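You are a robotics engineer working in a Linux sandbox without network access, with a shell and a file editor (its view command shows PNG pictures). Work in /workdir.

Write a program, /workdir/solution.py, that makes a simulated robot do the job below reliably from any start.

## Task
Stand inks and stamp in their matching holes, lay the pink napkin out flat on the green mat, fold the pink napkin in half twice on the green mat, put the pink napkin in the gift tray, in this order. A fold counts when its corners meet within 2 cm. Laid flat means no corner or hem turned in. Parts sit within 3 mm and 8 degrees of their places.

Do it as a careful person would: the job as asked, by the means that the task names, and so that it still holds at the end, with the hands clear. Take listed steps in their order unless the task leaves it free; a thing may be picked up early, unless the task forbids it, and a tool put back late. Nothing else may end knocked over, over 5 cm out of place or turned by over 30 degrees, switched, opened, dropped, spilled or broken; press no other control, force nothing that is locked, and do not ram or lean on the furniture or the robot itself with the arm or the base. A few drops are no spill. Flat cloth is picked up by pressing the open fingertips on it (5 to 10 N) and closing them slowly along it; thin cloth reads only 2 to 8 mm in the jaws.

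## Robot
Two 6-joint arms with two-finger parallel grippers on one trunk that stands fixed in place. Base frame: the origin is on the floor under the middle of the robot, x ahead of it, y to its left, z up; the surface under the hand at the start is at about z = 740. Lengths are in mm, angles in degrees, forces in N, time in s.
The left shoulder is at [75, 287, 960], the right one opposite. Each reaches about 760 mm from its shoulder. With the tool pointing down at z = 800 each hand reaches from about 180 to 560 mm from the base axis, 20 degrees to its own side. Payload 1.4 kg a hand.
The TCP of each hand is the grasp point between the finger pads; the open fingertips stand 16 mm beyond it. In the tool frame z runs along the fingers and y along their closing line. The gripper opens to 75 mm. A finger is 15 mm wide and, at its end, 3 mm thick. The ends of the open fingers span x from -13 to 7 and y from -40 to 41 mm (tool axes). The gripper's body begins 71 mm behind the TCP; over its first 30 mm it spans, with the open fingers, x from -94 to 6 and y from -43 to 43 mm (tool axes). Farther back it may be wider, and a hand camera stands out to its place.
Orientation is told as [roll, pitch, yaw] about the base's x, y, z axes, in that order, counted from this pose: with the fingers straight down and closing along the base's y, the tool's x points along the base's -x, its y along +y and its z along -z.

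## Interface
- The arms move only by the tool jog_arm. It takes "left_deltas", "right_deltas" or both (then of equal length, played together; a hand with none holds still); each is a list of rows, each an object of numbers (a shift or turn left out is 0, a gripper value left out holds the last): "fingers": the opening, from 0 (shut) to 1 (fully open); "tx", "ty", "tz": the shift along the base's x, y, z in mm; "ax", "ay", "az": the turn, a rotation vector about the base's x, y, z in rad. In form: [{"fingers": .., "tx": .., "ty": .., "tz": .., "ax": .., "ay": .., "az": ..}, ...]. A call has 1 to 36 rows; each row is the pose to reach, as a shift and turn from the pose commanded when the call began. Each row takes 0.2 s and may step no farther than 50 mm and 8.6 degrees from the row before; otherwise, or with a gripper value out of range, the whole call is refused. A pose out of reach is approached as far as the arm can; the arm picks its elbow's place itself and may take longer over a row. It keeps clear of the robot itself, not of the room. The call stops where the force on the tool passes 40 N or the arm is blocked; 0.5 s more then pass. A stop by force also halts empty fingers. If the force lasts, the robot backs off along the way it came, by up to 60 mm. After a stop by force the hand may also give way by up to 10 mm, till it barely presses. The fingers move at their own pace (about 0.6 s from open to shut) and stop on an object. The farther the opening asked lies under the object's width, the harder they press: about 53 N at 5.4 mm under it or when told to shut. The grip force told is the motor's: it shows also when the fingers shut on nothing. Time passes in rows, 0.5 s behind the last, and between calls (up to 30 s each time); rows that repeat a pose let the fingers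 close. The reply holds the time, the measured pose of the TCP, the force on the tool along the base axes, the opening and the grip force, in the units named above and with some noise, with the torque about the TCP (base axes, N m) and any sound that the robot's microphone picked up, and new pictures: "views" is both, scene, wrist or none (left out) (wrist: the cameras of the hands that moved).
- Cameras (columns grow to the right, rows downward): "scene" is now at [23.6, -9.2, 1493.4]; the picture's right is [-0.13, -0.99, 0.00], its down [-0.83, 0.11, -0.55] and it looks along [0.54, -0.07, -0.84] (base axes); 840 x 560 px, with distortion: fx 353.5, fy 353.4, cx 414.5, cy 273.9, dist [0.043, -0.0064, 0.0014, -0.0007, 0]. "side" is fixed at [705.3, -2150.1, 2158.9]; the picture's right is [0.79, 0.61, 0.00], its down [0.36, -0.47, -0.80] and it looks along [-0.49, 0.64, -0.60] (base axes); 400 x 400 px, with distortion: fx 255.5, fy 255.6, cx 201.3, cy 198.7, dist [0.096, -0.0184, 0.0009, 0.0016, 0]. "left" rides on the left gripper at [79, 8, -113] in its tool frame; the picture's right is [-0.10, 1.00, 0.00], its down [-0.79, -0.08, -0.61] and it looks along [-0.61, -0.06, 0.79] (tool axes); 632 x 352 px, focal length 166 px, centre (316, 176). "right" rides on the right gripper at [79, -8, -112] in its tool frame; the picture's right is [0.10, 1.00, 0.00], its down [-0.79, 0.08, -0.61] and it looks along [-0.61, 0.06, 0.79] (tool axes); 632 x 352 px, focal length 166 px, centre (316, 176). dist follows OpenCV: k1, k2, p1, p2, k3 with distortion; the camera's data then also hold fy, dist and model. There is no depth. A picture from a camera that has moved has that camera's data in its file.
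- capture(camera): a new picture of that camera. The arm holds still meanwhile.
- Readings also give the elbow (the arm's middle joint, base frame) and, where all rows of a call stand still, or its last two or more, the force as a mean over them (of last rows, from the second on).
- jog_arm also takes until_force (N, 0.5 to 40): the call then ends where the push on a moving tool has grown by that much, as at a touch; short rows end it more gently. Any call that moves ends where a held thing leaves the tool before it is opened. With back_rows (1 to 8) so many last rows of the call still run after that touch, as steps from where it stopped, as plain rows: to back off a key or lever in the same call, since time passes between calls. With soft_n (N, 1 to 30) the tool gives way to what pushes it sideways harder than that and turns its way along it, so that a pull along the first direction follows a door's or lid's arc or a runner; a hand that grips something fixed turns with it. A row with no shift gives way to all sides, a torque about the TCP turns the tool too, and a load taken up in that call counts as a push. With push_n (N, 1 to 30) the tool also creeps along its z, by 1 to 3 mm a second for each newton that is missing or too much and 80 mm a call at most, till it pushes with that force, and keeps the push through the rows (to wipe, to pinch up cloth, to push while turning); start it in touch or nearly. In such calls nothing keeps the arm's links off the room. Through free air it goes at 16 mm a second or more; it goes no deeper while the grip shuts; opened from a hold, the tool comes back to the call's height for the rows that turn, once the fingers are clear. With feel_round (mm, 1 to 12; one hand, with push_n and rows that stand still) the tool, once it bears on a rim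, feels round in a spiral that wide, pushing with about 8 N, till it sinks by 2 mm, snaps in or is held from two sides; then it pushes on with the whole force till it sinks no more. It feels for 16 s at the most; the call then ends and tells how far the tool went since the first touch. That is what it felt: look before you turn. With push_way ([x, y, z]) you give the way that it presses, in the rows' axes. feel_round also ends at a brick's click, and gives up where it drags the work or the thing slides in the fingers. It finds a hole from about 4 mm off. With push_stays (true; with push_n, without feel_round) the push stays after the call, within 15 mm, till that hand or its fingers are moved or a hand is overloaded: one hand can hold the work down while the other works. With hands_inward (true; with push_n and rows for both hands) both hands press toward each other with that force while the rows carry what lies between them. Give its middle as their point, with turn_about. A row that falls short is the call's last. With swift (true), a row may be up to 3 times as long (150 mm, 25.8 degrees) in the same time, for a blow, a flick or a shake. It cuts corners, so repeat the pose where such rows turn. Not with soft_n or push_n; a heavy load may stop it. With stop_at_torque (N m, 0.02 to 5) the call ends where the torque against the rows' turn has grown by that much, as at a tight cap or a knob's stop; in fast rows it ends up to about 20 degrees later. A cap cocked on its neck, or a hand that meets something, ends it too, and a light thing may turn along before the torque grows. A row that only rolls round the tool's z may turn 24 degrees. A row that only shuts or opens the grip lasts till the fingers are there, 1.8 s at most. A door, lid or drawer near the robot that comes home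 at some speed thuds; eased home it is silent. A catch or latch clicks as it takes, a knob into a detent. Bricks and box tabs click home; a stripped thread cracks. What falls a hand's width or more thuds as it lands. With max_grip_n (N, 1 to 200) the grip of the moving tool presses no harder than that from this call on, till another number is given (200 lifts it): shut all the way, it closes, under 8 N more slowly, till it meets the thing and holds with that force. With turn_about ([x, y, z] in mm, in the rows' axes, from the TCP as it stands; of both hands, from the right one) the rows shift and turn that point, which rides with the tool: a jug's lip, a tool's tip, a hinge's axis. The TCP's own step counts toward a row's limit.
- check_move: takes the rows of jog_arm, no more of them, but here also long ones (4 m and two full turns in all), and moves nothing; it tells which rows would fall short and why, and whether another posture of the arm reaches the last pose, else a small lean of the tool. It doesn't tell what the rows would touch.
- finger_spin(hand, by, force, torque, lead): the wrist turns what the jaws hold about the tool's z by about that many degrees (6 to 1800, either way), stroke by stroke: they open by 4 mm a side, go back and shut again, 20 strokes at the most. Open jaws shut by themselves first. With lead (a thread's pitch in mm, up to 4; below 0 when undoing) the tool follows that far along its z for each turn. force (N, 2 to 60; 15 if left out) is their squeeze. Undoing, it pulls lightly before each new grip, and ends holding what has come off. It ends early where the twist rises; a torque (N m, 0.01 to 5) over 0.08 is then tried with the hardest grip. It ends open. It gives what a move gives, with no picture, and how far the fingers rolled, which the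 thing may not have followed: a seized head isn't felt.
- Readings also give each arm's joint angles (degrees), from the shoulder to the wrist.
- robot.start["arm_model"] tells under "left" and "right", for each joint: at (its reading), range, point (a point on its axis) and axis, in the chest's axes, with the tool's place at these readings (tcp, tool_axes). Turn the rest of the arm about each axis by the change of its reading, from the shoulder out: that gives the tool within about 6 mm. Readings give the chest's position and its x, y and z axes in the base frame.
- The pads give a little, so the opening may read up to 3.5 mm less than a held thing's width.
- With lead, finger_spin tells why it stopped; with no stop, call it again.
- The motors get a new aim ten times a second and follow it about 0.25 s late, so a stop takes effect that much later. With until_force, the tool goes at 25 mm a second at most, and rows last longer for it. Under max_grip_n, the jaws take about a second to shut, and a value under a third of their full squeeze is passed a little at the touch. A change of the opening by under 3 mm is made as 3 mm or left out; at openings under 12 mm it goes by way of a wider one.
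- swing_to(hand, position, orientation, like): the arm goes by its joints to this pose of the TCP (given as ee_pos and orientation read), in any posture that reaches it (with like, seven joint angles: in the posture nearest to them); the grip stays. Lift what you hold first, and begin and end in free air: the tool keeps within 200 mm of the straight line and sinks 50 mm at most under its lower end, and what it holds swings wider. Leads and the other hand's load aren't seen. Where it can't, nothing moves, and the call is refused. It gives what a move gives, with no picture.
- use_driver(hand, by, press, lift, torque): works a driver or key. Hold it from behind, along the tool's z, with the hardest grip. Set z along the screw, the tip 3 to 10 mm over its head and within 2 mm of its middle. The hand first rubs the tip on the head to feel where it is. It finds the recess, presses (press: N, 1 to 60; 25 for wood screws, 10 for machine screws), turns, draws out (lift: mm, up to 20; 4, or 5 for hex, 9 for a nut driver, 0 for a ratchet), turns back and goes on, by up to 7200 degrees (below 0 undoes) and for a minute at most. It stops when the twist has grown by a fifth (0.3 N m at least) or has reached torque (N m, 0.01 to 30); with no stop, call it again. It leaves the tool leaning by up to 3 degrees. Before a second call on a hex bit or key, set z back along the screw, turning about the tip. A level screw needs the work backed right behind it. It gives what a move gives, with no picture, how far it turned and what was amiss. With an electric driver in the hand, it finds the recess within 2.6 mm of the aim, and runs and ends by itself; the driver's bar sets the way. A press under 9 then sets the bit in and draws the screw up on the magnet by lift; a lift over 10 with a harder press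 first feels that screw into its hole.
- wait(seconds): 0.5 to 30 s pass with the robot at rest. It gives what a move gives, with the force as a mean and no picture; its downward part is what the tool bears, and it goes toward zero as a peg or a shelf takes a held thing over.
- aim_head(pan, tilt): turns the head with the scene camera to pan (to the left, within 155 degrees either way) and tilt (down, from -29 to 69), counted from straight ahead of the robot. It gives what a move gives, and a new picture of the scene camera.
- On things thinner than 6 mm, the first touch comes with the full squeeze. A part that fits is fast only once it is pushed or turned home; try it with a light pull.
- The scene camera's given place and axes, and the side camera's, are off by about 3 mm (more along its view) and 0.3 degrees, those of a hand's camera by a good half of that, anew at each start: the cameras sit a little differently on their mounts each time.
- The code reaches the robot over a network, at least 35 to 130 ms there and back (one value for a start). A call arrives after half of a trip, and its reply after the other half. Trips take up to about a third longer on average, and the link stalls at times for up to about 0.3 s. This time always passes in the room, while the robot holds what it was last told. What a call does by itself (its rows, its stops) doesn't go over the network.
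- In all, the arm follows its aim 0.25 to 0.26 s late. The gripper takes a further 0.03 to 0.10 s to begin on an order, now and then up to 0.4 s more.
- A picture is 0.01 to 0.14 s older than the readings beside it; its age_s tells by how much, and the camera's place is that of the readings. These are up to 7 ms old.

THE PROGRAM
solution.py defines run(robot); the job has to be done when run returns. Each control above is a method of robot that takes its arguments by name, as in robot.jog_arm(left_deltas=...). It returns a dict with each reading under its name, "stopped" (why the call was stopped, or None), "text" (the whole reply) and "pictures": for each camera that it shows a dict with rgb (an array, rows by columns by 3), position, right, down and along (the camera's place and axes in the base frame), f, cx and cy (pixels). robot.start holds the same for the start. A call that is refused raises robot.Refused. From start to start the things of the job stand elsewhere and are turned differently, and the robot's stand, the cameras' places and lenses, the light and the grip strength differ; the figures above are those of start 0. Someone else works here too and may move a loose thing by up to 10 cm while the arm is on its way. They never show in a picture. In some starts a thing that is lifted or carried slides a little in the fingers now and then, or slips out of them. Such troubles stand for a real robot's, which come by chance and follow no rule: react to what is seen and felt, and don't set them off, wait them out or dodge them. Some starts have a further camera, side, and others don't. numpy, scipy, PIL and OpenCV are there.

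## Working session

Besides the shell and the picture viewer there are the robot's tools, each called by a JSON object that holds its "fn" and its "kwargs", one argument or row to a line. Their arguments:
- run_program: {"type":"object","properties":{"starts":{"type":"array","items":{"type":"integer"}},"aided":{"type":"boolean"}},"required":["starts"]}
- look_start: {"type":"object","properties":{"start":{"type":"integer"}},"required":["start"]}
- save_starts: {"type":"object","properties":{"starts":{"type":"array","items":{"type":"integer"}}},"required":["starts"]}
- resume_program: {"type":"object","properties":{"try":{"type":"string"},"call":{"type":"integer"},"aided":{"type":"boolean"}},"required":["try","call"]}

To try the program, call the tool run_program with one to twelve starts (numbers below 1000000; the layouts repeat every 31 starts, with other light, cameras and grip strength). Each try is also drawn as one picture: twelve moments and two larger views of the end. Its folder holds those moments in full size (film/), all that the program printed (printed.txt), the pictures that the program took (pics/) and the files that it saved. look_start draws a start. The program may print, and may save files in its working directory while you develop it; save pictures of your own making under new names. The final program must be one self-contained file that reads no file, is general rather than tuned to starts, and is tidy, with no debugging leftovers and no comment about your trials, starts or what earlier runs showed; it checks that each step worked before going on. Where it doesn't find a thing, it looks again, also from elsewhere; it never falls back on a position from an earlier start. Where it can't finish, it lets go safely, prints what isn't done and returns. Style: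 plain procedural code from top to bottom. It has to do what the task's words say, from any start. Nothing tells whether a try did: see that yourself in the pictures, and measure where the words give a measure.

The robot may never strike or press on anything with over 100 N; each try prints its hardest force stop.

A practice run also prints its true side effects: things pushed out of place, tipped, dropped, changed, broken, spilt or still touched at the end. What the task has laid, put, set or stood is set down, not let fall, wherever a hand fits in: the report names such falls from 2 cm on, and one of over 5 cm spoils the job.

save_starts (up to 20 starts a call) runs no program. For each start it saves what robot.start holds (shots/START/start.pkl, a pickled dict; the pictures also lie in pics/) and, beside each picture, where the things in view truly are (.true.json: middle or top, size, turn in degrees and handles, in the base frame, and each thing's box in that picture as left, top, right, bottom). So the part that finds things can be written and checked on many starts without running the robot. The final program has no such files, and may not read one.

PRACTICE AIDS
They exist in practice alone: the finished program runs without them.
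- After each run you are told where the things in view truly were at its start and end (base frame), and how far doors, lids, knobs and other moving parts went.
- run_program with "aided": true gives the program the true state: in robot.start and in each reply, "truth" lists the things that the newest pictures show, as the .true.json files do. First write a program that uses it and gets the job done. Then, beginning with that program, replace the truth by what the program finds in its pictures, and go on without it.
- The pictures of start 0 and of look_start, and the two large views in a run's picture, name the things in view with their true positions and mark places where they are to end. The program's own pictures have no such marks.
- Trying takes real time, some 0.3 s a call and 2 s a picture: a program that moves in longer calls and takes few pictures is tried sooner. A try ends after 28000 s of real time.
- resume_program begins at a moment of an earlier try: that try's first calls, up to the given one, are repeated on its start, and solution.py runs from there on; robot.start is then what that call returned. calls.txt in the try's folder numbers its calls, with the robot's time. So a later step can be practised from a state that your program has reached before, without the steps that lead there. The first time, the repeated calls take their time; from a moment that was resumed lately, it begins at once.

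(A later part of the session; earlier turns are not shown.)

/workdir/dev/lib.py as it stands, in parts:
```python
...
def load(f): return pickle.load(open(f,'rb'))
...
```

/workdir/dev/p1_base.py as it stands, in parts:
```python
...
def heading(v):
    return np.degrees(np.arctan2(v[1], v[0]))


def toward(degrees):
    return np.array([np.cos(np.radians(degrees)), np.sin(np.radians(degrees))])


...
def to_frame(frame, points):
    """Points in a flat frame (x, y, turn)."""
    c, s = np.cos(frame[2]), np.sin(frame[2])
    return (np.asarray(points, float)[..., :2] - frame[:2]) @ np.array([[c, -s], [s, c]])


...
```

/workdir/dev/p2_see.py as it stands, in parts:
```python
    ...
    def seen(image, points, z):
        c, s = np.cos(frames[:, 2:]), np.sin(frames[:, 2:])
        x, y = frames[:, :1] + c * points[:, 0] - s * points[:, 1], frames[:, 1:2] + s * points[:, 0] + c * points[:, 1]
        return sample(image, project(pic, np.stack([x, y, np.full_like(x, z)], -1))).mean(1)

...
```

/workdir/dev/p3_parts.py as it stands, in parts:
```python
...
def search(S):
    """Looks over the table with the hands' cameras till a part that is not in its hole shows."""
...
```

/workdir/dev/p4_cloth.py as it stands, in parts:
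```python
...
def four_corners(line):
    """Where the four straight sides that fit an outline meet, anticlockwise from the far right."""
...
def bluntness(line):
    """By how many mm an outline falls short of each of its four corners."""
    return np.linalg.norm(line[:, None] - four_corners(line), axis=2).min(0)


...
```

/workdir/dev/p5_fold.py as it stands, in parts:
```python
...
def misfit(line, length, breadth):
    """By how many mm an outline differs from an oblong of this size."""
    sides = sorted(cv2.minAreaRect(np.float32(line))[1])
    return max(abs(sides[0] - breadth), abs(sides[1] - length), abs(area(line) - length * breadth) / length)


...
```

```bash
cd /workdir/dev; cat t55.py | cut -c1-250; python3 t55.py 2>&1 | cut -c1-200 | head -70
```

```text
import glob,re,ast,numpy as np
def get(seg,key):
    for x in seg:
        m=re.search(key+r' (\[\[.*?\]\]) \[(.*?)\]',x)
        if m: return np.vstack([ast.literal_eval(m[1]),np.array(m[2].split(),float)])
for d in sorted(glob.glob('../runs/0[89]*_start*')):
    try: L=open(d+'/printed.txt').read().split('\n')
    except: continue
    last=None
    for i,l in enumerate(L):
        if re.match(r'\[.*?\] fold \d',l): last=i
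        m=re.search(r'JUDGE fold2 \[(.*?)\] rect \[(.*?)\].* (\[\[.*\]\]) \[(.*?)\]',l)
        if not m or last is None: continue
        seg=L[last:i];b,p=get(seg,'before'),get(seg,'pinched');g=np.array(m[1].split(),int).max()
        if p is None or g>55: continue
        e=np.vstack([ast.literal_eval(m[3]),np.array(m[4].split(),float)])
        o=[0,3,1,2] if 0 else None
        plus=[k for k in range(4) if b[0,k]>0];minus=[k for k in range(4) if b[0,k]<0]
        adj=lambda k:[j for j in minus if (j-k)%4 in (1,3)][0]
        plus.sort(key=lambda k:-(b[2,k]+b[2,adj(k)]));o=plus+[adj(k) for k in plus]
        I=lambda v:' '.join('%3d'%x for x in v)
        print(d[8:11],d[17:].ljust(2),'b',I(abs(b[0,o])),'| p',I(abs(p[0,o])),'| x',I(e[0,o]),'| y',I(e[1,o]),'| z',I(e[2,o]),'|',g,m[2])
082 0  b 154 160 158 152 | p 109 121 122 119 | x 174 184 175 179 | y -76 -74 -78 -73 | z  20   5   2   5 | 18 159 162
082 1  b 161 154 153 159 | p 124 125 127 145 | x 123 122 112 145 | y -100 -99 -70 -110 | z   8   7   1   1 | 52 155 179
082 1  b 135 154 149 157 | p 105 121 112 124 | x 112 116 106 124 | y -90 -115 -112 -101 | z   5  12   3   7 | 25 152 173
082 11 b 145 155 152 152 | p 122 118 113 110 | x 137 131 118  95 | y -47 -67 -71 -63 | z   9   1   9   5 | 45 163 176
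082 13 b 156 151 151 157 | p 119 117 120 127 | x 126 124 123 127 | y -67 -66 -79 -79 | z  13  11   1   2 | 16 160 162
082 15 b 152 159 163 157 | p 122 131 135 132 | x 135 147 128 134 | y -71 -61 -66 -61 | z   9   6   1   1 | 19 162 170
082 16 b 165 149 135 163 | p 126 114 105 136 | x 127 115 100 140 | y -62 -63 -61 -50 | z  18   7   9   1 | 42 168 168
082 17 b 157 157 156 157 | p 120 124 130 137 | x 132 135 125 140 | y -69 -64 -47 -64 | z   4   3   1   1 | 23 155 162
082 3  b 158 158 158 158 | p 128 137 125 126 | x 134 147 117 132 | y -68 -59 -61 -75 | z   3   1   0   2 | 29 160 165
082 3  b 161 150 141 166 | p 128 116 108 129 | x 130 120 122 140 | y -46 -64 -42 -52 | z  17  12   6   1 | 24 157 167
082 5  b 151 146 160 158 | p 119 118 114 128 | x 115 121 133 143 | y -79 -61 -63 -55 | z   8  18   1   1 | 37 159 170
082 5  b 159 152 142 161 | p 130 130 107 129 | x 131 130 112 139 | y -71 -67 -62 -66 | z  12  10   3   1 | 27 159 163
082 7  b 164 146 135 166 | p 118 120  98 139 | x 128 130 100 137 | y -66 -48 -63 -34 | z   9   1   1   1 | 46 166 171
090 12 b 159 151 154 158 | p 112 124 124 133 | x 108 120 122 137 | y -100 -84 -77 -69 | z   6   2   1   1 | 42 164 181
090 12 b 149 160 159 151 | p 102 110 123 126 | x 100 116 120 127 | y -87 -88 -83 -73 | z  14  13   3  12 | 30 163 164
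090 14 b 159 158 153 158 | p 111 125 123 133 | x 124 141 126 141 | y -73 -59 -64 -58 | z   1   4   1   3 | 22 166 170
090 14 b 153 158 159 154 | p 113 125 124 123 | x 118 134 131 134 | y -80 -72 -78 -74 | z   3  11   1   5 | 19 163 165
090 18 b 153 156 160 145 | p 104 108 122 112 | x 109 109 124 115 | y -89 -93 -80 -64 | z   7   5   4  13 | 30 163 170
090 19 b 154 156 154 155 | p 104 119 121 124 | x 113 132 128 130 | y -80 -73 -69 -69 | z   1   3   1   2 | 20 162 171
090 2  b 160 154 152 158 | p 122 122 109 115 | x 128 129 111 118 | y -74 -77 -93 -92 | z  20   1   5   7 | 29 158 170
090 31 b 157 154 152 159 | p 124 134 127 139 | x 124 139 122 139 | y -75 -67 -77 -70 | z   1   2   1   1 | 19 161 168
090 38 b 158 159 149 157 | p 126 126 115 123 | x 128 133 125 132 | y -73 -67 -67 -68 | z   2   1   1   1 | 8 165 166
090 38 b 156 154 156 155 | p 105 120 126 126 | x 117 131 125 129 | y -87 -66 -78 -77 | z   9   9   1   1 | 25 165 167
090 4  b 155 158 155 161 | p 121 125 125 136 | x 121 123 122 136 | y -77 -79 -74 -70 | z   3   2   1   1 | 16 162 163
090 48 b 150 147 130 149 | p 123 124 106 120 | x 128 130 103 127 | y -73 -69 -80 -78 | z  12   1   8   1 | 29 165 167
090 8  b 159 156 155 159 | p 103 122 126 144 | x 119 132 128 158 | y -74 -59 -68 -43 | z   2   4   1   1 | 50 167 186
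092 36 b 143 159 160 158 | p 123 144 128 127 | x 128 159 122 129 | y -53 -62 -86 -79 | z   6   1   1   1 | 44 170 178
092 42 b 156 160 159 154 | p 122 133 140 139 | x 131 147 144 151 | y -55 -40 -72 -67 | z   3   3   2   3 | 32 163 173
092 44 b 154 159 149 159 | p 135 144 118 124 | x 138 157 118 129 | y -85 -66 -84 -85 | z   1   5   2   1 | 43 163 175
092 47 b 154 156 157 159 | p 130 139 144 144 | x 131 146 138 144 | y -67 -76 -85 -84 | z   6   3   2   3 | 21 161 165
092 50 b 149 160 160 156 | p 120 140 142 139 | x 122 143 141 145 | y -74 -76 -77 -73 | z  21   2   2   2 | 29 160 164
```

```bash
cd /workdir/dev; cat > t56.py <<'E'
import glob,re,ast,numpy as np
def order(a):
    a=np.array(a);plus=[k for k in range(4) if a[0,k]>0];minus=[k for k in range(4) if a[0,k]<0]
    if len(plus)!=2: return None
    adj=lambda k:[j for j in minus if (j-k)%4 in (1,3)][0]
    plus.sort(key=lambda k:-(a[2,k]+a[2,adj(k)]));return plus+[adj(k) for k in plus]
I=lambda v:' '.join('%3d'%x for x in v)
import sys
for d in sorted(glob.glob('../runs/08*_start*')):
    try: L=open(d+'/printed.txt').read().split('\n')
    except: continue
    for l in L:
        if 'TRIAL' not in l: continue
        R=eval(re.sub(r'np\.\w+\((.*?)\)',r'\1',l[l.index('{'):]))
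        if R['v']!=int(sys.argv[1]) or 'c' not in R: continue
        if len(sys.argv)>2 and R['n']>int(sys.argv[2]): continue
        try:o=order(R['a'])
        except: continue
        if o is None: continue
        a=np.abs(R['a'][0])[o];f=lambda k:I(a-np.abs(R[k][0])[o]) if k in R else ''
        print(d[17:].ljust(2),'n',R['n'],'al %3d'%R['along'],R['insets'],R['opening'],list(R['F'].values()) if R['F'] else None,R['leans'],'L',int(a[0]+a[2]),int(a[1]+a[3]),'|g',f('g'),'|g2',f('g2'),'|c',f('c'),'|l',f('l'),'|o',f('o'),R['w'],R['m'][1][:2])
E
python3 t56.py 2 | cut -c1-230; echo; python3 t56.py 1 1 | cut -c1-200; echo; python3 t56.py 3 1 | cut -c1-220
```

```text
(no output)
```

```bash
cd /workdir/dev; grep -l TRIAL ../runs/*/printed.txt | cut -d/ -f3 | tr '\n' ' '; sed -i 's/08\*_start/09*_start/' t56.py; python3 t56.py 2 | cut -c1-230; echo; python3 t56.py 1 1 | cut -c1-200; echo; python3 t56.py 3 1 | cut -c1-220
```

```text
091_start1 091_start11 091_start12 091_start13 091_start14 091_start19 091_start2 091_start31 091_start38 091_start4 091_start8 091_start9 1  n 5 al   0 (24, 24) 70 [6, 6] [32, 4] L 296 313 |g   0   0   0   0 |g2   0   0   0   0 |c   0   0   0   0 |l   0   0   0   0 |o   7   0   0   0 [13.3, 0.0] [-8.8, -1.5]
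12 n 10 al   0 (24, 24) 70 [16, 3] [36, 16] L 300 274 |g  17  16  19  23 |g2  17  17  19  22 |c  19  23  23  28 |l  31  36  38  44 |o   9   9  34  31 [3.4, 3.1] [0.2, 3.1]
13 n 1 al -19 (24, 18) 70 [16, 6] [40, 16] L 293 302 |g  20  20  21  22 |g2  20  20  21  20 |c  24  25  16  17 |l  41  41  26  28 |o  16  16  -8  -8 [2.8, 2.8] [1.4, 0.4]
14 n 1 al   0 (32, 18) 70 [16, 24] [40, 12] L 295 303 |g  12  12  25  25 |g2  17  16  25  25 |c  19  14  33  30 |l  44  37  38  35 |o  16  10  20  25 [4.1, 5.0] [2.3, 8.5]
2  n 8 al  19 (24, 18) 70 [6, 24] [20, 28] L 284 299 |g  12   9  26  19 |g2  13   9  26  19 |c  21  10  45  35 |l  36  21  48  40 |o  21  14  63  57 [2.6, 3.3] [-1.3, 2.5]

1  n 0 al  19 (24, 18) 70 [10, 10] [28, 28] L 310 311 |g  |g2  |c  45  33  24  24 |l  |o  23  15  11  10 [4.2, 3.5] [-2.1, -0.8]
1  n 1 al -19 (24, 24) 60 [16, 10] [40, 4] L 290 297 |g  |g2  |c   6   2  33  29 |l  |o   1  -2   8  12 [2.1, 2.4] [1.2, 0.3]
11 n 0 al  19 (32, 18) 70 [16, 10] [40, 20] L 310 312 |g  |g2  |c  35  30  26  22 |l  |o  24  22  11   8 [3.2, 8.3] [2.4, 0.7]
11 n 1 al   0 (18, 24) 70 [16, 16] [36, 20] L 306 308 |g  |g2  |c  28  27  23  22 |l  |o  17  17   6   6 [4.4, 5.1] [1.9, 5.4]
12 n 0 al -19 (18, 24) 52 [6, 24] [40, 4] L 313 317 |g  |g2  |c  20  14  21  21 |l  |o   4  -1  11  10 [2.1, 8.1] [3.3, 8.8]
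12 n 1 al   0 (18, 18) 70 [6, 24] [40, 4] L 299 308 |g  |g2  |c  29  22  25  26 |l  |o   8   6   2   4 [2.9, 4.6] [2.7, 6.8]
14 n 0 al -19 (24, 18) 52 [16, 6] [36, 4] L 311 315 |g  |g2  |c  17  14  18  17 |l  |o   8   5  12   9 [3.2, 7.2] [0.1, 1.7]
19 n 0 al   0 (18, 18) 52 [10, 24] [28, 20] L 313 268 |g  |g2  |c  20  11  30  20 |l  |o  14   4  24  15 [0.0, 7.6] [0.1, 9.2]
2  n 0 al  19 (24, 18) 52 [10, 10] [20, 28] L 310 316 |g  |g2  |c  21  18  20  17 |l  |o   8   4  12   9 [4.8, 7.5] [-2.3, 1.3]
2  n 1 al   0 (18, 18) 60 [10, 3] [36, 4] L 292 305 |g  |g2  |c  20  19  26  24 |l  |o   2   2   7   5 [5.1, 7.9] [2.0, 3.6]

13 n 0 al   0 (24, 24) 56 [4, 4] [40, 20] L 311 314 |g  12  12  14  14 |g2  10  10  12  13 |c  29  34  39  46 |l  40  46  54  61 |o  26  27  34  32 [2.4, 2.4] [1.6, -0.7]
19 n 1 al -19 (32, 24) 56 [4, 4] [36, 20] L 304 272 |g  11  10   8  12 |g2   8   6   4   7 |c  28  24  28  28 |l  41  38  33  34 |o  24  21  11  13 [3.9, 3.1] [0.8, 1.0]Traceback (most recent call last):
  File "/workdir/dev/t56.py", line 14, in <module>
    R=eval(re.sub(r'np\.\w+\((.*?)\)',r'\1',l[l.index('{'):]))
  File "<string>", line 1
    {'left':22});sweep([(frame,(-39,16,stages[-1][2]))],step=10);S['last']=frame;look_at_fold(S)
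               ^
SyntaxError: unmatched ')'
Traceback (most recent call last):
  File "/workdir/dev/t56.py", line 14, in <module>
    R=eval(re.sub(r'np\.\w+\((.*?)\)',r'\1',l[l.index('{'):]))
  File "<string>", line 1
    {'left':22});sweep([(frame,(-39,16,stages[-1][2]))],step=10);S['last']=frame;look_at_fold(S)
               ^
SyntaxError: unmatched ')'
Traceback (most recent call last):
  File "/workdir/dev/t56.py", line 14, in <module>
    R=eval(re.sub(r'np\.\w+\((.*?)\)',r'\1',l[l.index('{'):]))
  File "<string>", line 1
    {'left':22});sweep([(frame,(-39,16,stages[-1][2]))],step=10);S['last']=frame;look_at_fold(S)
               ^
SyntaxError: unmatched ')'
```

```bash
cd /workdir/dev; cat tv.py | cut -c1-200; ls ../runs/09[01]_start*/ | grep -E "close|pressed|lifted" | sed -E 's/p[0-9]+_//' | sort | uniq -c; ls ../runs/090_start{14,19,31,38}/*close* ../runs/090_start{14,19,31,38}/*fold2* 2>/dev/null
```

```text
# tv.py out cols size scale files...
exec(open('/workdir/dev/lib.py').read())
r=[topview(f,int(sys.argv[3]),float(sys.argv[4])) for f in sys.argv[5:]]
montage(sys.argv[1],[a[0] for a in r],int(sys.argv[2]),[a[2] for a in r])
      1 ck_pressed_502.pkl
      1 ck_pressed_528.pkl
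      1 ck_pressed_598.pkl
      1 ck_pressed_604.pkl
      1 ck_pressed_621.pkl
      1 ck_pressed_640.pkl
      1 ck_pressed_650.pkl
      1 ck_pressed_751.pkl
      1 ck_pressed_809.pkl
      1 ck_pressed_870.pkl
      1 ck_pressed_994.pkl
     22 head_pressed.pkl
     40 right_closed.pkl
     26 right_lifted.pkl
     40 right_pressed.pkl
../runs/090_start14/ck_fold2_590.pkl
../runs/090_start14/ck_fold2_856.pkl
../runs/090_start14/p590_head_fold2.pkl
../runs/090_start14/p856_head_fold2.pkl
../runs/090_start19/ck_fold2_514.pkl
../runs/090_start19/p514_head_fold2.pkl
../runs/090_start31/ck_fold2_584.pkl
../runs/090_start31/ck_fold2_936.pkl
../runs/090_start31/p584_head_fold2.pkl
../runs/090_start31/p936_head_fold2.pkl
../runs/090_start31/p937_head_fold2.pkl
../runs/090_start38/ck_fold2_637.pkl
../runs/090_start38/ck_fold2_980.pkl
../runs/090_start38/p637_head_fold2.pkl
../runs/090_start38/p980_head_fold2.pkl
```

```bash
cd /workdir/dev; cat lib.py | cut -c1-220; python3 - <<'E'
exec(open('/workdir/dev/lib.py').read())
import glob
fs=sorted(glob.glob('../runs/091_start*/p*right_closed.pkl'))
first={}
for f in fs: first.setdefault(f.split('/')[2],f)
ims=[pickle.load(open(f,'rb'))[0]['rgb'] for f in list(first.values())[:4]]
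im=np.vstack([np.hstack(ims[:2]),np.hstack(ims[2:4])])
cv2.imwrite('/workdir/v.png',im[...,::-1])
E
python3 tv.py /workdir/v2.png 4 360 0.6 ../runs/090_start14/p590_head_fold2.pkl ../runs/090_start19/p514_head_fold2.pkl ../runs/090_start31/p584_head_fold2.pkl ../runs/090_start38/p637_head_fold2.pkl ../runs/090_start38/p980_head_fold2.pkl ../runs/090_start12/p55*_head_fold2.pkl ../runs/090_start2/p*_head_fold2.pkl ../runs/090_start4/p*_head_fold2.pkl
```

```text
import glob,pickle,json,sys,time
exec(''.join(open(f).read() for f in sorted(glob.glob('/workdir/dev/p[0-9]_*.py'))))
np.set_printoptions(precision=1,suppress=True,linewidth=200)
def load(f): return pickle.load(open(f,'rb'))
def montage(out,ims,cols,names=None):
    H=max(i.shape[0] for i in ims);W=max(i.shape[1] for i in ims)
    M=np.zeros(((len(ims)+cols-1)//cols*H,cols*W,3),np.uint8)
    for k,i in enumerate(ims):
        i=np.ascontiguousarray(np.clip(i,0,255).astype(np.uint8))
        if i.ndim==2: i=np.dstack([i]*3)
        if names: cv2.putText(i,str(names[k]),(4,14),0,0.45,(255,255,0),1)
        M[k//cols*H:k//cols*H+i.shape[0],k%cols*W:k%cols*W+i.shape[1]]=i
    cv2.imwrite(out,M[:,:,::-1])
def ortho(pic,frame,u,v,z):
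    U,V=np.meshgrid(u,v)
    uv=project(pic,from_frame(frame,np.stack([U,V],-1),z)).astype(np.float32)
    return cv2.remap(pic['rgb'],uv[...,0],uv[...,1],cv2.INTER_CUBIC)

def say(*a): print(*a)
def keep(S,pic,tag=''): return pic
def naplog(tag): pass
def topview(f,size=400,scale=1.6,centre=None):
    pic,T,H,W,mat=load(f);off=mat[:2]-T['green mat_top']['top'][:2]
    line=pic.get('line');c=(line.min(0)+line.max(0))/2 if centre is None and line is not None else (mat[:2] if centre is None else centre)
    u=(size/2-np.arange(size))*scale;U,V=np.meshgrid(u,u,indexing='ij')
    uv=project(pic,from_frame(np.r_[c,0],np.stack([U,V],-1),744)).astype(np.float32)
    im=cv2.remap(pic['rgb'],uv[...,0],uv[...,1],cv2.INTER_CUBIC)
    px=lambda p:np.int32(np.round((size/2-(np.asarray(p)[...,:2]-c)/scale)[...,::-1]))
    if line is not None:
        for p in px(line[::4]): cv2.circle(im,tuple(map(int,p)),0,(0,0,255),-1)
    for k,p in enumerate(T['pink napkin']['own_corners']):
        q=tuple(map(int,px(np.array(p[:2])+off)));cv2.circle(im,q,3,(255,255,0),1);cv2.putText(im,str(k),(q[0]+4,q[1]-4),0,0.4,(255,255,0),1)
    return im,px,f.split('/')[-2][4:]+' '+f.split('/')[-1][:-4].replace('_head','')+' %.2f'%T['pink napkin']['lies_open']
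```

View /workdir/v.png

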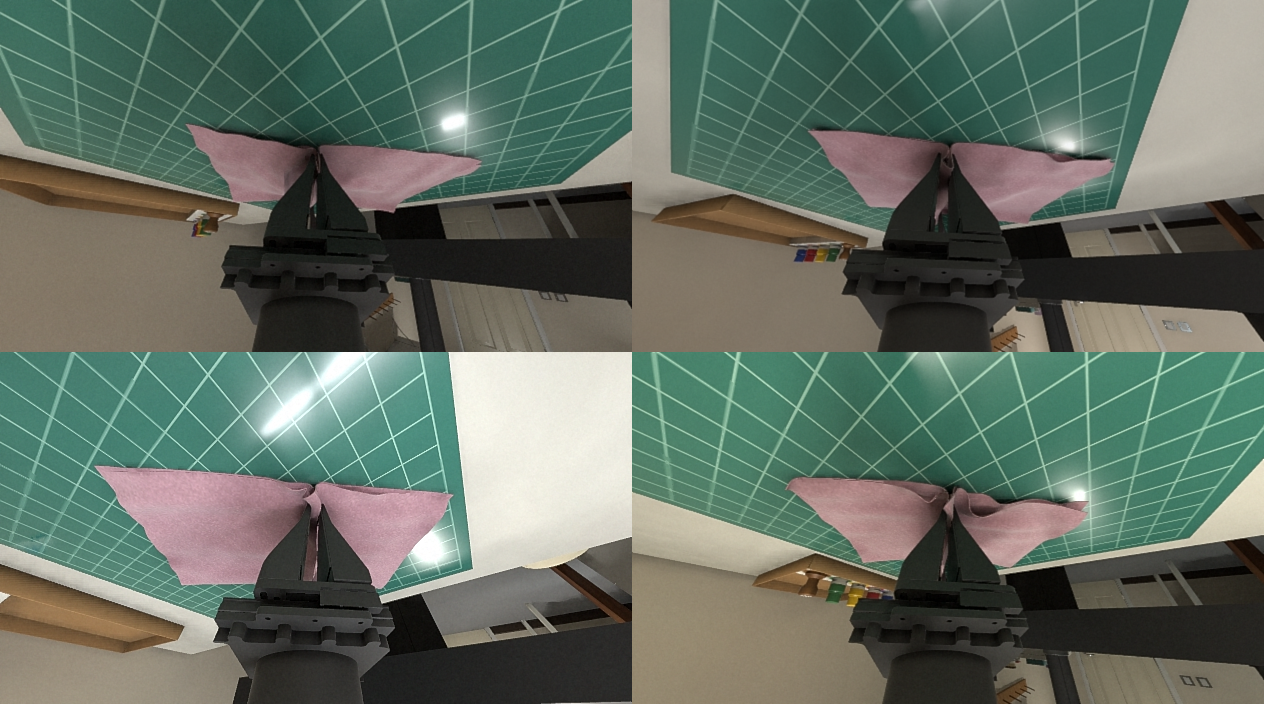

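View /workdir/v2.png

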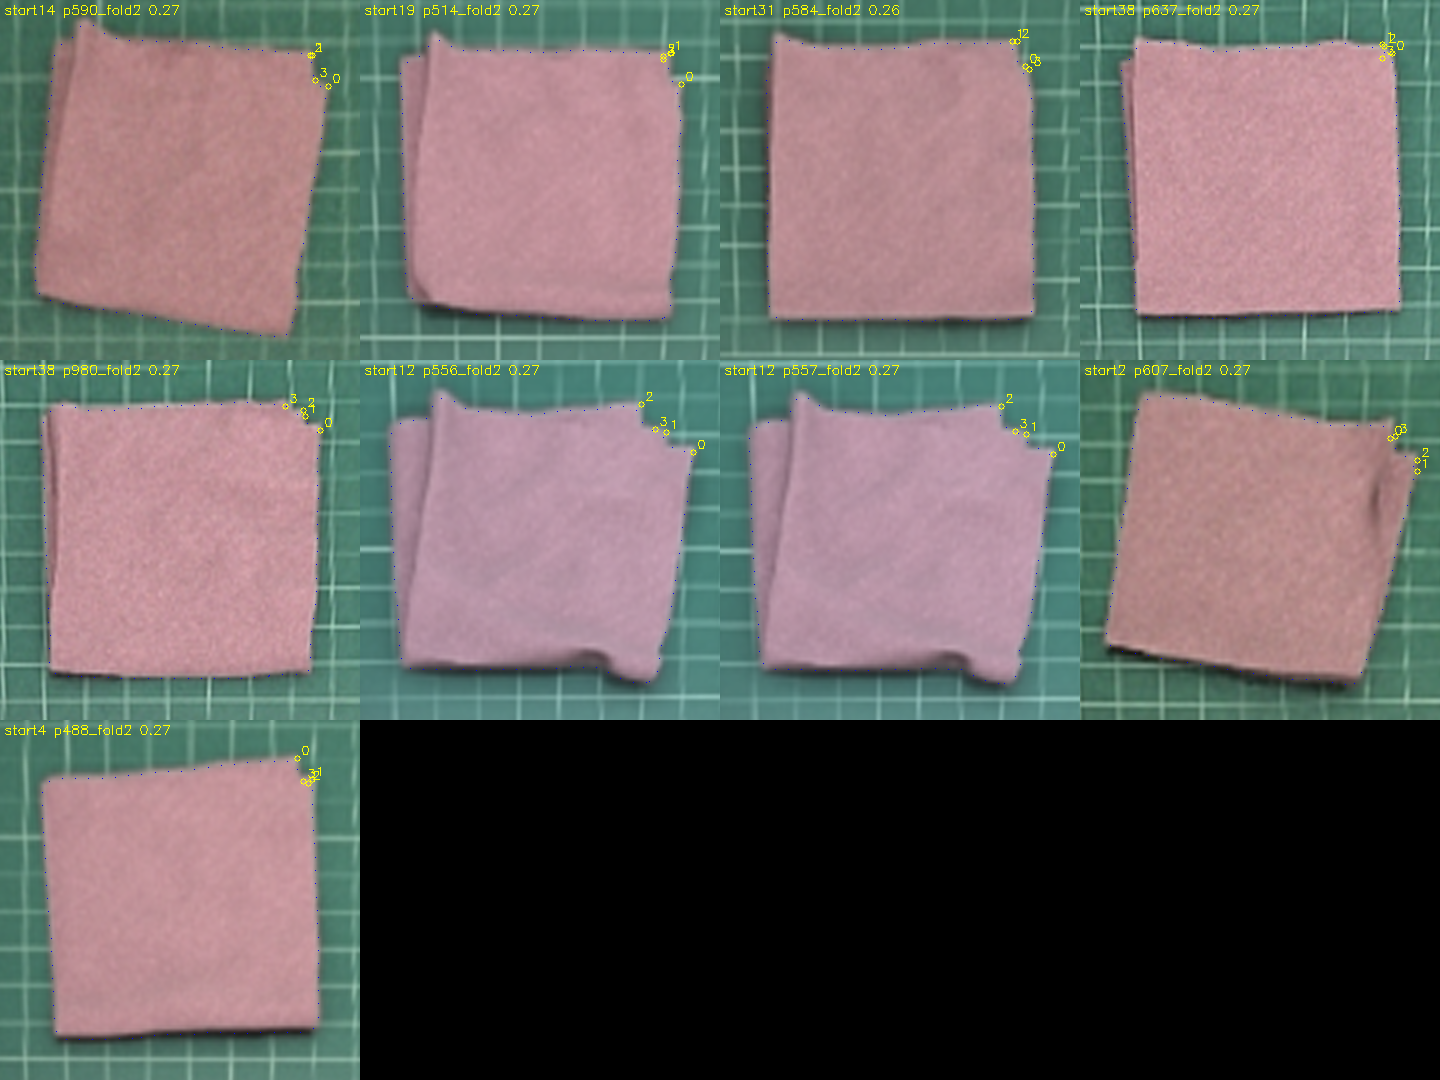

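```bash
cd /workdir/dev; cat > t57.py <<'E'
exec(open('/workdir/dev/lib.py').read())
import re
rows=[];seen=set()
for f in sorted(glob.glob('../runs/0[789]*_start*/p*_head_*.pkl')):
    if not re.search(r'_(fold2|pressed|tray|home)\.pkl',f): continue
    pic,T,H,W,mat=load(f)
    if 'line' not in pic or pic['line'] is None or 'pink napkin' not in T: continue
    line=pic['line'];C=np.array(T['pink napkin']['own_corners']);C[:,:2]+=mat[:2]-T['green mat_top']['top'][:2]
    g=max(np.linalg.norm(a-b) for a in C for b in C)
    key=(f.split('/')[2],round(g),round(C[0,0]/2))
    if key in seen or misfit(line,158,156)>40: continue
    seen.add(key)
    K=four_corners(line);k=np.linalg.norm(K-C[:,:2].mean(0),axis=1).argmin()
    fr=np.r_[K[k],np.radians(heading(K[k]-K[k-2]))];L=to_frame(fr,line);c=to_frame(fr,C)
    est=[]
    for a in (18,24,30):
        P,Q=[L[(L@toward(s*a)).argmax()] for s in (1,-1)];est.append(np.linalg.norm(P-Q))
    rows.append((g,f.split('/')[2][:3]+' '+f.split('/')[2][9:].ljust(2),f.split('_')[-1][:-4],np.round(est).astype(int),round(bluntness(line)[k]),round(misfit(line,158,156)),np.int32(c[:,0]-L[:,0].max()),np.int32(c[:,1]),np.int32(C[:,2]-742)))
for r in sorted(rows,key=lambda r:r[0]): print('%3d'%r[0],*r[1:])
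E
python3 t57.py
```

```text
  7 090 38 tray [ 6 10 11] 5 9 [-1  1  2  0] [-1  3  0 -3] [9 8 7 5]
  7 090 38 fold2 [ 8 10 13] 7 10 [ 2  2  2 -3] [-2  5  4  0] [2 1 1 1]
  8 090 38 home [ 8 10 13] 6 6 [-2  0  1  0] [-1  2 -1 -5] [8 7 7 5]
  9 090 38 pressed [ 8 10 13] 7 10 [ 2  3  3 -2] [-1  5  2 -2] [2 1 1 0]
 14 090 14 home [ 8 10 17] 7 6 [-1  2  2 -6] [ -1  -4  -7 -13] [15  9  6  8]
 15 090 14 tray [4 8 9] 4 6 [-1  2  3 -7] [  0  -2  -6 -12] [15 10  6  9]
 16 090 4  fold2 [18 21 21] 10 7 [ 4  0 -2 -3] [ 5 -9 -9 -6] [1 2 3 1]
 16 082 13 fold2 [20 20 25] 10 5 [ 4 -6 -4  1] [-5  2  2 -7] [ 2 11 13  1]
 17 090 31 home [20 22 23] 12 11 [-3  3  3  1] [-7  7  5 -9] [7 6 6 6]
 17 070 9  tray [20 22 23] 15 9 [-5  3  2 -2] [ 0 -6  5  0] [20  7 18 14]
 17 070 9  home [20 23 23] 15 10 [-5  3  2 -2] [-1 -7  3 -2] [20  7 18 14]
 17 070 9  fold2 [12 14 17] 6 5 [  0 -12  -2   0] [-7 -6  7 -5] [20  8 12 10]
 17 090 4  pressed [18 21 21] 11 7 [ 4  1 -2 -3] [  5  -9 -10  -5] [1 2 3 1]
 17 090 31 tray [20 20 23] 12 8 [-2  2  3  1] [-9  7  5 -8] [7 6 6 6]
 18 090 14 home [18 20 23] 12 12 [-1  2  2  0] [-12   4   4  -8] [5 7 6 4]
 18 082 0  fold2 [ 6  8 15] 6 5 [ 3 -2  0 -1] [ 3 -4 -5  0] [ 5 20  2  5]
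 18 090 14 tray [18 21 21] 12 11 [0 4 4 1] [-12   5   5  -8] [6 8 7 5]
 18 090 4  tray [19 19 21] 11 6 [ 3  2 -2 -1] [  5  -9 -11  -6] [5 7 8 5]
 19 090 14 fold2 [ 8 12 28] 11 8 [-1  0  0 -6] [  4   3  -1 -12] [11  5  1  3]
 19 082 13 tray [ 6 20 23] 9 6 [ 5 -7 -7  2] [-4  5  5 -5] [ 2 11 13  1]
 19 082 15 tray [12 14 17] 9 14 [-8  0  3 -7] [-9 -9  5 -1] [ 1 11  6  1]
 19 082 15 fold2 [16 18 18] 8 13 [-9 -1  2 -7] [-10  -9   4  -2] [1 9 6 1]
 19 090 31 fold2 [ 6 25 29] 12 10 [-1  3  5 -1] [ -7   8   5 -10] [1 2 1 1]
 20 092 47 home [ 8 11 15] 8 8 [  1 -13   5   6] [ 5  2 -5 -1] [ 9 12 10 10]
 20 090 31 pressed [ 6 22 27] 11 11 [-2  3  5 -1] [ -8   8   6 -10] [1 2 1 1]
 20 090 19 fold2 [ 6 23 27] 11 13 [-2  5  0  0] [-13   5   6   5] [1 3 2 1]
 20 092 47 tray [ 6  8 11] 6 16 [ -1 -15   3   4] [ 7  3 -3  0] [ 9 12  9 10]
 20 082 15 tray [14 16 18] 8 14 [-9  0  3 -7] [-10 -10   4  -1] [ 1 10  6  1]
 21 092 47 fold2 [4 8 9] 5 7 [  0 -16   0   4] [ 7  3 -4  0] [3 6 2 3]
 21 082 15 tray [ 6  8 25] 9 13 [-5  0  5 -4] [-16 -12   0  -9] [ 6 17 16  6]
 21 082 0  tray [12 16 17] 9 7 [ 3 -9  2  1] [ 4 -1 -4  0] [11 25  7 11]
 22 090 14 fold2 [25 27 27] 14 13 [-1  2  2 -5] [-12   9   9  -3] [1 4 3 1]
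 22 090 14 pressed [10 13 15] 12 9 [-3  1  1 -6] [  6   3   0 -13] [10  4  1  2]
 22 082 15 home [ 6  8 10] 5 12 [-10  -5   0 -10] [-17 -12   0  -9] [ 5 16 15  5]
 22 082 0  home [12 16 19] 10 9 [ 3 -9  2  1] [ 4 -1 -4  0] [12 26  7 12]
 23 090 38 tray [ 4 19 23] 11 7 [ 1  1  2 -4] [-11   0   2  11] [15  5  5 15]
 23 082 17 fold2 [10 14 15] 6 4 [  3   0   0 -18] [ 3  0 -6  5] [1 3 4 1]
 23 082 1  fold2 [33 35 38] 20 17 [  0 -23  -7  -8] [-18 -18 -25  -3] [11  5  3  7]
 23 082 13 tray [6 8 9] 5 10 [  3 -13 -13   2] [-1  9 12 -2] [ 7 16 14  6]
 24 090 38 home [24 28 29] 14 8 [-1  0  1 -6] [-13  -1   1  10] [15  5  5 14]
 24 082 13 home [4 8 8] 5 12 [  0 -15 -16   0] [ 0 10 12 -1] [ 5 13 13  3]
 24 090 18 tray [ 6  6 25] 8 7 [  4 -16  -3  -6] [  2   4 -15 -12] [ 7 17 11 12]
 24 090 19 tray [10 13 15] 7 6 [-13   0   2   3] [-14   5   0  -2] [8 9 6 5]
 24 078 2  fold2 [25 27 29] 14 6 [0 4 5 3] [ -1  14  -9 -10] [2 1 1 1]
 24 090 19 home [ 6  8 11] 5 7 [-13   0   2   2] [-10   9   2   0] [7 7 5 4]
 24 090 18 home [23 26 26] 12 9 [  3 -17  -4  -7] [  3   5 -15 -11] [ 6 15  9 10]
 24 082 3  fold2 [20 23 25] 12 9 [  4 -15  -6  -2] [  6   3   5 -14] [ 1  6 17 12]
 25 090 38 fold2 [24 28 28] 16 10 [ 2  1  3 -2] [-13  -1   2  11] [9 1 1 9]
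 25 090 12 tray [ 6  6 21] 9 8 [  2  -2  -2 -15] [ -5   3 -10 -18] [ 8 18 16 16]
 25 090 12 home [4 5 7] 7 13 [  1  -3  -4 -17] [ -2   6  -7 -14] [ 4 15 13 12]
 25 090 38 pressed [26 29 31] 16 9 [ 1  3  5 -2] [-12   0   4  13] [9 1 1 9]
 25 082 1  fold2 [36 38 41] 23 18 [  0 -22  -6  -6] [-19  -9 -26  -4] [12  5  3  7]
 26 090 48 home [ 4 27 31] 16 22 [  2  -6 -14  -6] [ 6 -8 13 18] [ 5 12 14  6]
 26 090 48 tray [ 6 31 33] 16 22 [  3  -5 -13  -5] [ 4 -9 11 16] [ 6 13 14  7]
 27 082 5  fold2 [ 8  8 11] 8 5 [  0 -19   3  -2] [ -6 -11   3  -3] [12  3  1 10]
 29 090 12 pressed [22 22 25] 12 7 [  0  -1   0 -11] [ -3   8 -10 -19] [ 3 10 10 13]
 29 082 3  fold2 [26 27 29] 16 8 [  0 -17   3   4] [ -5 -10 -11   9] [3 0 2 1]
 29 090 2  fold2 [26 30 30] 15 12 [-2  0  3  0] [ 11 -14  -8  10] [20  5  7  1]
 29 092 50 fold2 [ 8 12 15] 10 6 [  3 -12   2   3] [  0 -13  -2   3] [ 2 21  2  2]
 29 090 48 tray [ 8 10 37] 12 12 [  4 -15  -2   0] [  4 -11   9  14] [1 5 8 1]
 29 090 48 fold2 [ 8 12 38] 12 10 [  1 -13  -1  -2] [  3 -15   7  11] [ 1  8 12  1]
 30 090 12 fold2 [20 23 23] 12 7 [ -1  -3   0 -12] [ -4   8 -10 -20] [ 3 12 13 14]
 30 090 18 fold2 [21 25 40] 17 12 [  2 -15   2   0] [  5   9 -14 -11] [ 4 13  5  7]
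 31 090 48 pressed [10 12 15] 11 10 [  3 -16  -2   0] [  2 -13   7  12] [1 5 7 1]
 31 090 2  home [29 31 32] 14 16 [-6  1  3 -1] [ 12 -13  -8   9] [25  9 10  5]
 31 092 50 tray [ 8 10 11] 6 9 [  0 -20   4   2] [ 4 -9 -4  1] [ 8 26  7  7]
 31 090 2  tray [23 25 27] 14 13 [-5  1  4  0] [ 16 -10  -5  12] [24  8 10  4]
 32 092 50 home [ 6 10 11] 5 8 [  0 -19   3   3] [10 -2  0  7] [ 6 25  6  5]
 32 092 42 fold2 [ 8 12 15] 5 16 [-15 -18   2   4] [22  0 -3  4] [3 3 2 3]
 33 070 12 fold2 [16 18 21] 10 12 [ -5  -1   3 -10] [  3  10   0 -21] [9 9 1 1]
 34 090 2  pressed [31 32 34] 16 12 [-5  0  5  1] [ 11 -14  -9   9] [24  3  4  1]
 36 070 12 fold2 [ 6 10 10] 5 6 [ -5  -6   1 -23] [ -1  -5  -1 -21] [ 1  4  4 20]
 37 082 5  fold2 [34 36 39] 22 13 [ 5 -7  0  3] [ 16  -2 -20   4] [ 1 18  8  1]
 42 082 16 fold2 [ 4  8 58] 19 12 [ -2 -23   0 -10] [  0 -17  17  -8] [18  9  1  7]
 42 090 12 fold2 [46 46 48] 25 24 [ 2 -1 -2 -5] [-15   3  26   9] [6 2 1 1]
 43 092 44 fold2 [32 34 36] 21 18 [  1 -14  -5   3] [-12 -24 -18  14] [1 2 1 5]
 44 092 36 fold2 [44 48 50] 28 20 [ -5 -24   4  -5] [-25   2  17 -15] [1 6 1 1]
 44 070 3  fold2 [ 6 29 32] 14 8 [  4 -18 -31  -2] [  9   2  20 -13] [ 1 16  8  2]
 45 082 11 fold2 [34 39 43] 23 18 [ -4  -4   3 -27] [-18  11  -8 -27] [9 9 1 5]
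 45 070 8  fold2 [49 49 52] 34 20 [  2 -11   2   4] [ 24 -12 -21  17] [ 1 18  5  1]
 46 082 7  fold2 [6 6 8] 11 14 [-13 -22   1  -8] [ 27 -17  -2  12] [1 1 9 1]
 50 090 8  fold2 [50 54 55] 33 29 [ 5 -5 -6 -3] [ 23  -5 -25 -14] [1 4 2 1]
 52 082 1  fold2 [ 4  8 11] 6 22 [  5 -17 -15 -47] [  0 -13 -12  -4] [1 7 8 1]
 59 082 11 fold2 [16 59 62] 24 29 [  0 -30 -10   0] [-18   2  39  -5] [11  3  1  4]
 68 092 46 fold2 [ 4 70 72] 23 32 [-18  -4   4 -12] [ 15 -24  -3  43] [13  1  1  5]
 78 070 19 fold2 [84 86 89] 15 28 [  0 -21 -12  -1] [ 15 -37 -62 -17] [11  4  9  1]
 88 092 42 fold2 [86 87 91] 30 36 [-12  -8   4  -3] [ 65 -11 -21  44] [3 3 2 1]
102 070 5  fold2 [ 6  8 11] 13 15 [  4 -65 -79 -13] [ 4 53 63 -8] [ 1 17  4  1]
108 070 9  fold2 [30 30 32] 18 8 [  1   0   1 -87] [ 10   4 -12  47] [11 13  5 19]
```

```bash
cd /workdir/dev; ls -d old*; grep -n "flip" old*/p4_cloth.py p*.py exp5*.py | cut -c1-220 | head; diff old090/p4_cloth.py p4_cloth.py; diff old090/p5_fold.py p5_fold.py | cut -c1-240
```

```text
old082
old090
old_p3g.py
old_p4c.py
old_p4d.py
old_p4e.py
old_p4f.py
old_p4g.py
old_p5.py
old_p5b.py
old_p5c.py
old_p5d.py
old_p5e.py
old_p5f.py
old_p5g.py
old_p6.py
old_p6b.py
old082/p4_cloth.py:570:            if done.count('stroke') > 2 * done.count('flip') + 1:
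old082/p4_cloth.py:572:                done.append('flip')
221c221
<         amiss = [side for side in bites if (np.abs(to_frame(np.r_[0, 0, np.radians(bites[side][1])], misses[side])) > [4.5, 2.2]).any()]
---
>         amiss = [side for side in bites if (np.abs(to_frame(np.r_[0, 0, np.radians(bites[side][1])], misses[side])) > [7, 5.5]).any()]
12a13,19
> def off_trunk(S, side, pose):
>     """How far the robot itself reckons the hand's camera to be from its trunk."""
>     p, R = forward(side, joints_for(S, side, *pose))
>     x, _, z = p + R @ [81, 0, -118]
>     return max(x - TRUNK_X, z - TRUNK_Z)
> 
> 
23a31
>             cost += 2 * max(43 - off_trunk(S, side, pose), 0)
78,104c86,90
<     frames, costs = likeliest(S, frames, oblong(-30, 130, 78), np.abs(frames - [380, -30, -0.1]) @ [0.1, 0.1, 15], 40)
<     choices = [((left + right) / 4 + 90 - turn, {'left': (half - 20, -90, left), 'right': (20 - half, turn, right)})
<                for left, right, turn in grid(range(16, 41, 4), range(4, 33, 4), (90, 86, 82, 76))]
<     return *plan_fold(S, start, choices, 70, frames, costs, 138, 48), start
< 
< 
< def napkin_end(pic, spot, yaw, way):
<     """How far the napkin reaches to the left (way 1) or right (-1) of a hand at a spot, in that hand's picture."""
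<     reach = np.arange(80, 186)
<     points = from_frame(np.r_[spot, np.radians(yaw)], grid(range(-8, 9, 4), way * reach), CLOTH_Z + 1)
<     pinkness = (sample(smooth(pic, 0.7) / pic['white'], project(pic, points)) @ [1, -2, 1]).reshape(-1, len(reach)).mean(0)
<     fall = pinkness[:-4] - pinkness[4:]
<     weights = np.maximum(fall - 0.6 * fall.max(), 0) + 1e-9
<     return weights @ reach[2:-2] / weights.sum()
< 
< 
< def centred(S, bites, opening):
<     """The bites, moved to just midway between the napkin's ends as each hand's own camera sees them."""
<     result = dict(bites)
<     if come_down(S, bites, opening, 20):
<         for side, (spot, yaw, lean) in bites.items():
<             pic = hand_picture(S, side)
<             left, right = napkin_end(pic, spot, yaw, 1), napkin_end(pic, spot, yaw, -1)
<             keep(S, pic, 'centre'); say('centred', side, round(left, 1), round(right, 1))  #DEV
<             if abs(left + right - NAPKIN - 6) < 8 and abs(left - right) < 20:
<                 result[side] = spot + toward(yaw + 90) * (left - right) / 2, yaw, lean
<     return result
---
>     frames, costs = likeliest(S, frames, oblong(-20, 140, 78), np.abs(frames - [380, -30, -0.1]) @ [0.1, 0.1, 15], 40)
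>     choices = [(abs(left - 28) / 4 + abs(right - 22) / 3 + 3 * max(48 - left - right, 0) + 90 - turn,
>                 {'left': (half - 21, -90, left), 'right': (21 - half, turn, right)})
>                for left, right, turn in grid(range(16, 45, 4), range(4, 33, 4), (90, 86, 82, 76))]
>     return *plan_fold(S, start, choices, 50, frames, costs, 149, 48), start
107c93
< def fold(S, plan, opening, force, widen, thickest):
---
> def fold(S, plan, opening, force, widen):
110c96
<     A pinch that has missed, or has caught a lump thicker than thickest, is spread out again.
---
>     A pinch that has missed, or has caught a lump, is spread out again.
116,117c102
<     bites = centred(S, bites, opening)
<     if not pinch(S, bites, opening, force) or max(width(S, side) for side in SIDES) > thickest:
---
>     if not pinch(S, bites, opening, force) or max(width(S, side) for side in SIDES) > 13:
162c147
<     for _ in range(8):
---
>     for count in range(8):
165c150
<         fold(S, plan, 44, 7, 3, 12)
---
>         fold(S, plan, 44, 7, 3)
167,168c152,153
<         for thickest in (5.5, 7, 12):
<             if misfit(line, 316, 158) < 12 and (plan := plan_second_fold(S, line))[0] < 300:
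---
>         for _ in range(2):
>             if misfit(line, 316, 158) < 11 + count and (plan := plan_second_fold(S, line))[0] < 300:
170c155
<                 fold(S, plan, 70, 10, -1, thickest)
---
>                 fold(S, plan, 50, 9, -1)
172,176c157,159
<                 loose = [from_frame(plan[1], [135, -75], 0)[:2]] if misfit(line, 158, 156) < 30 else []
<         if loose and misfit(line, 158, 156) < 16:
<             iron(S, line, {'right': 0}, 8)
<             S['tag'] = 'pressed'  #DEV
<             return look_at_fold(S)
---
>                 loose = [from_frame(plan[1], [145, -75], 0)[:2]] if misfit(line, 158, 156) < 30 else []
>         if loose and misfit(line, 158, 156) < 14 + count:
>             return line
```

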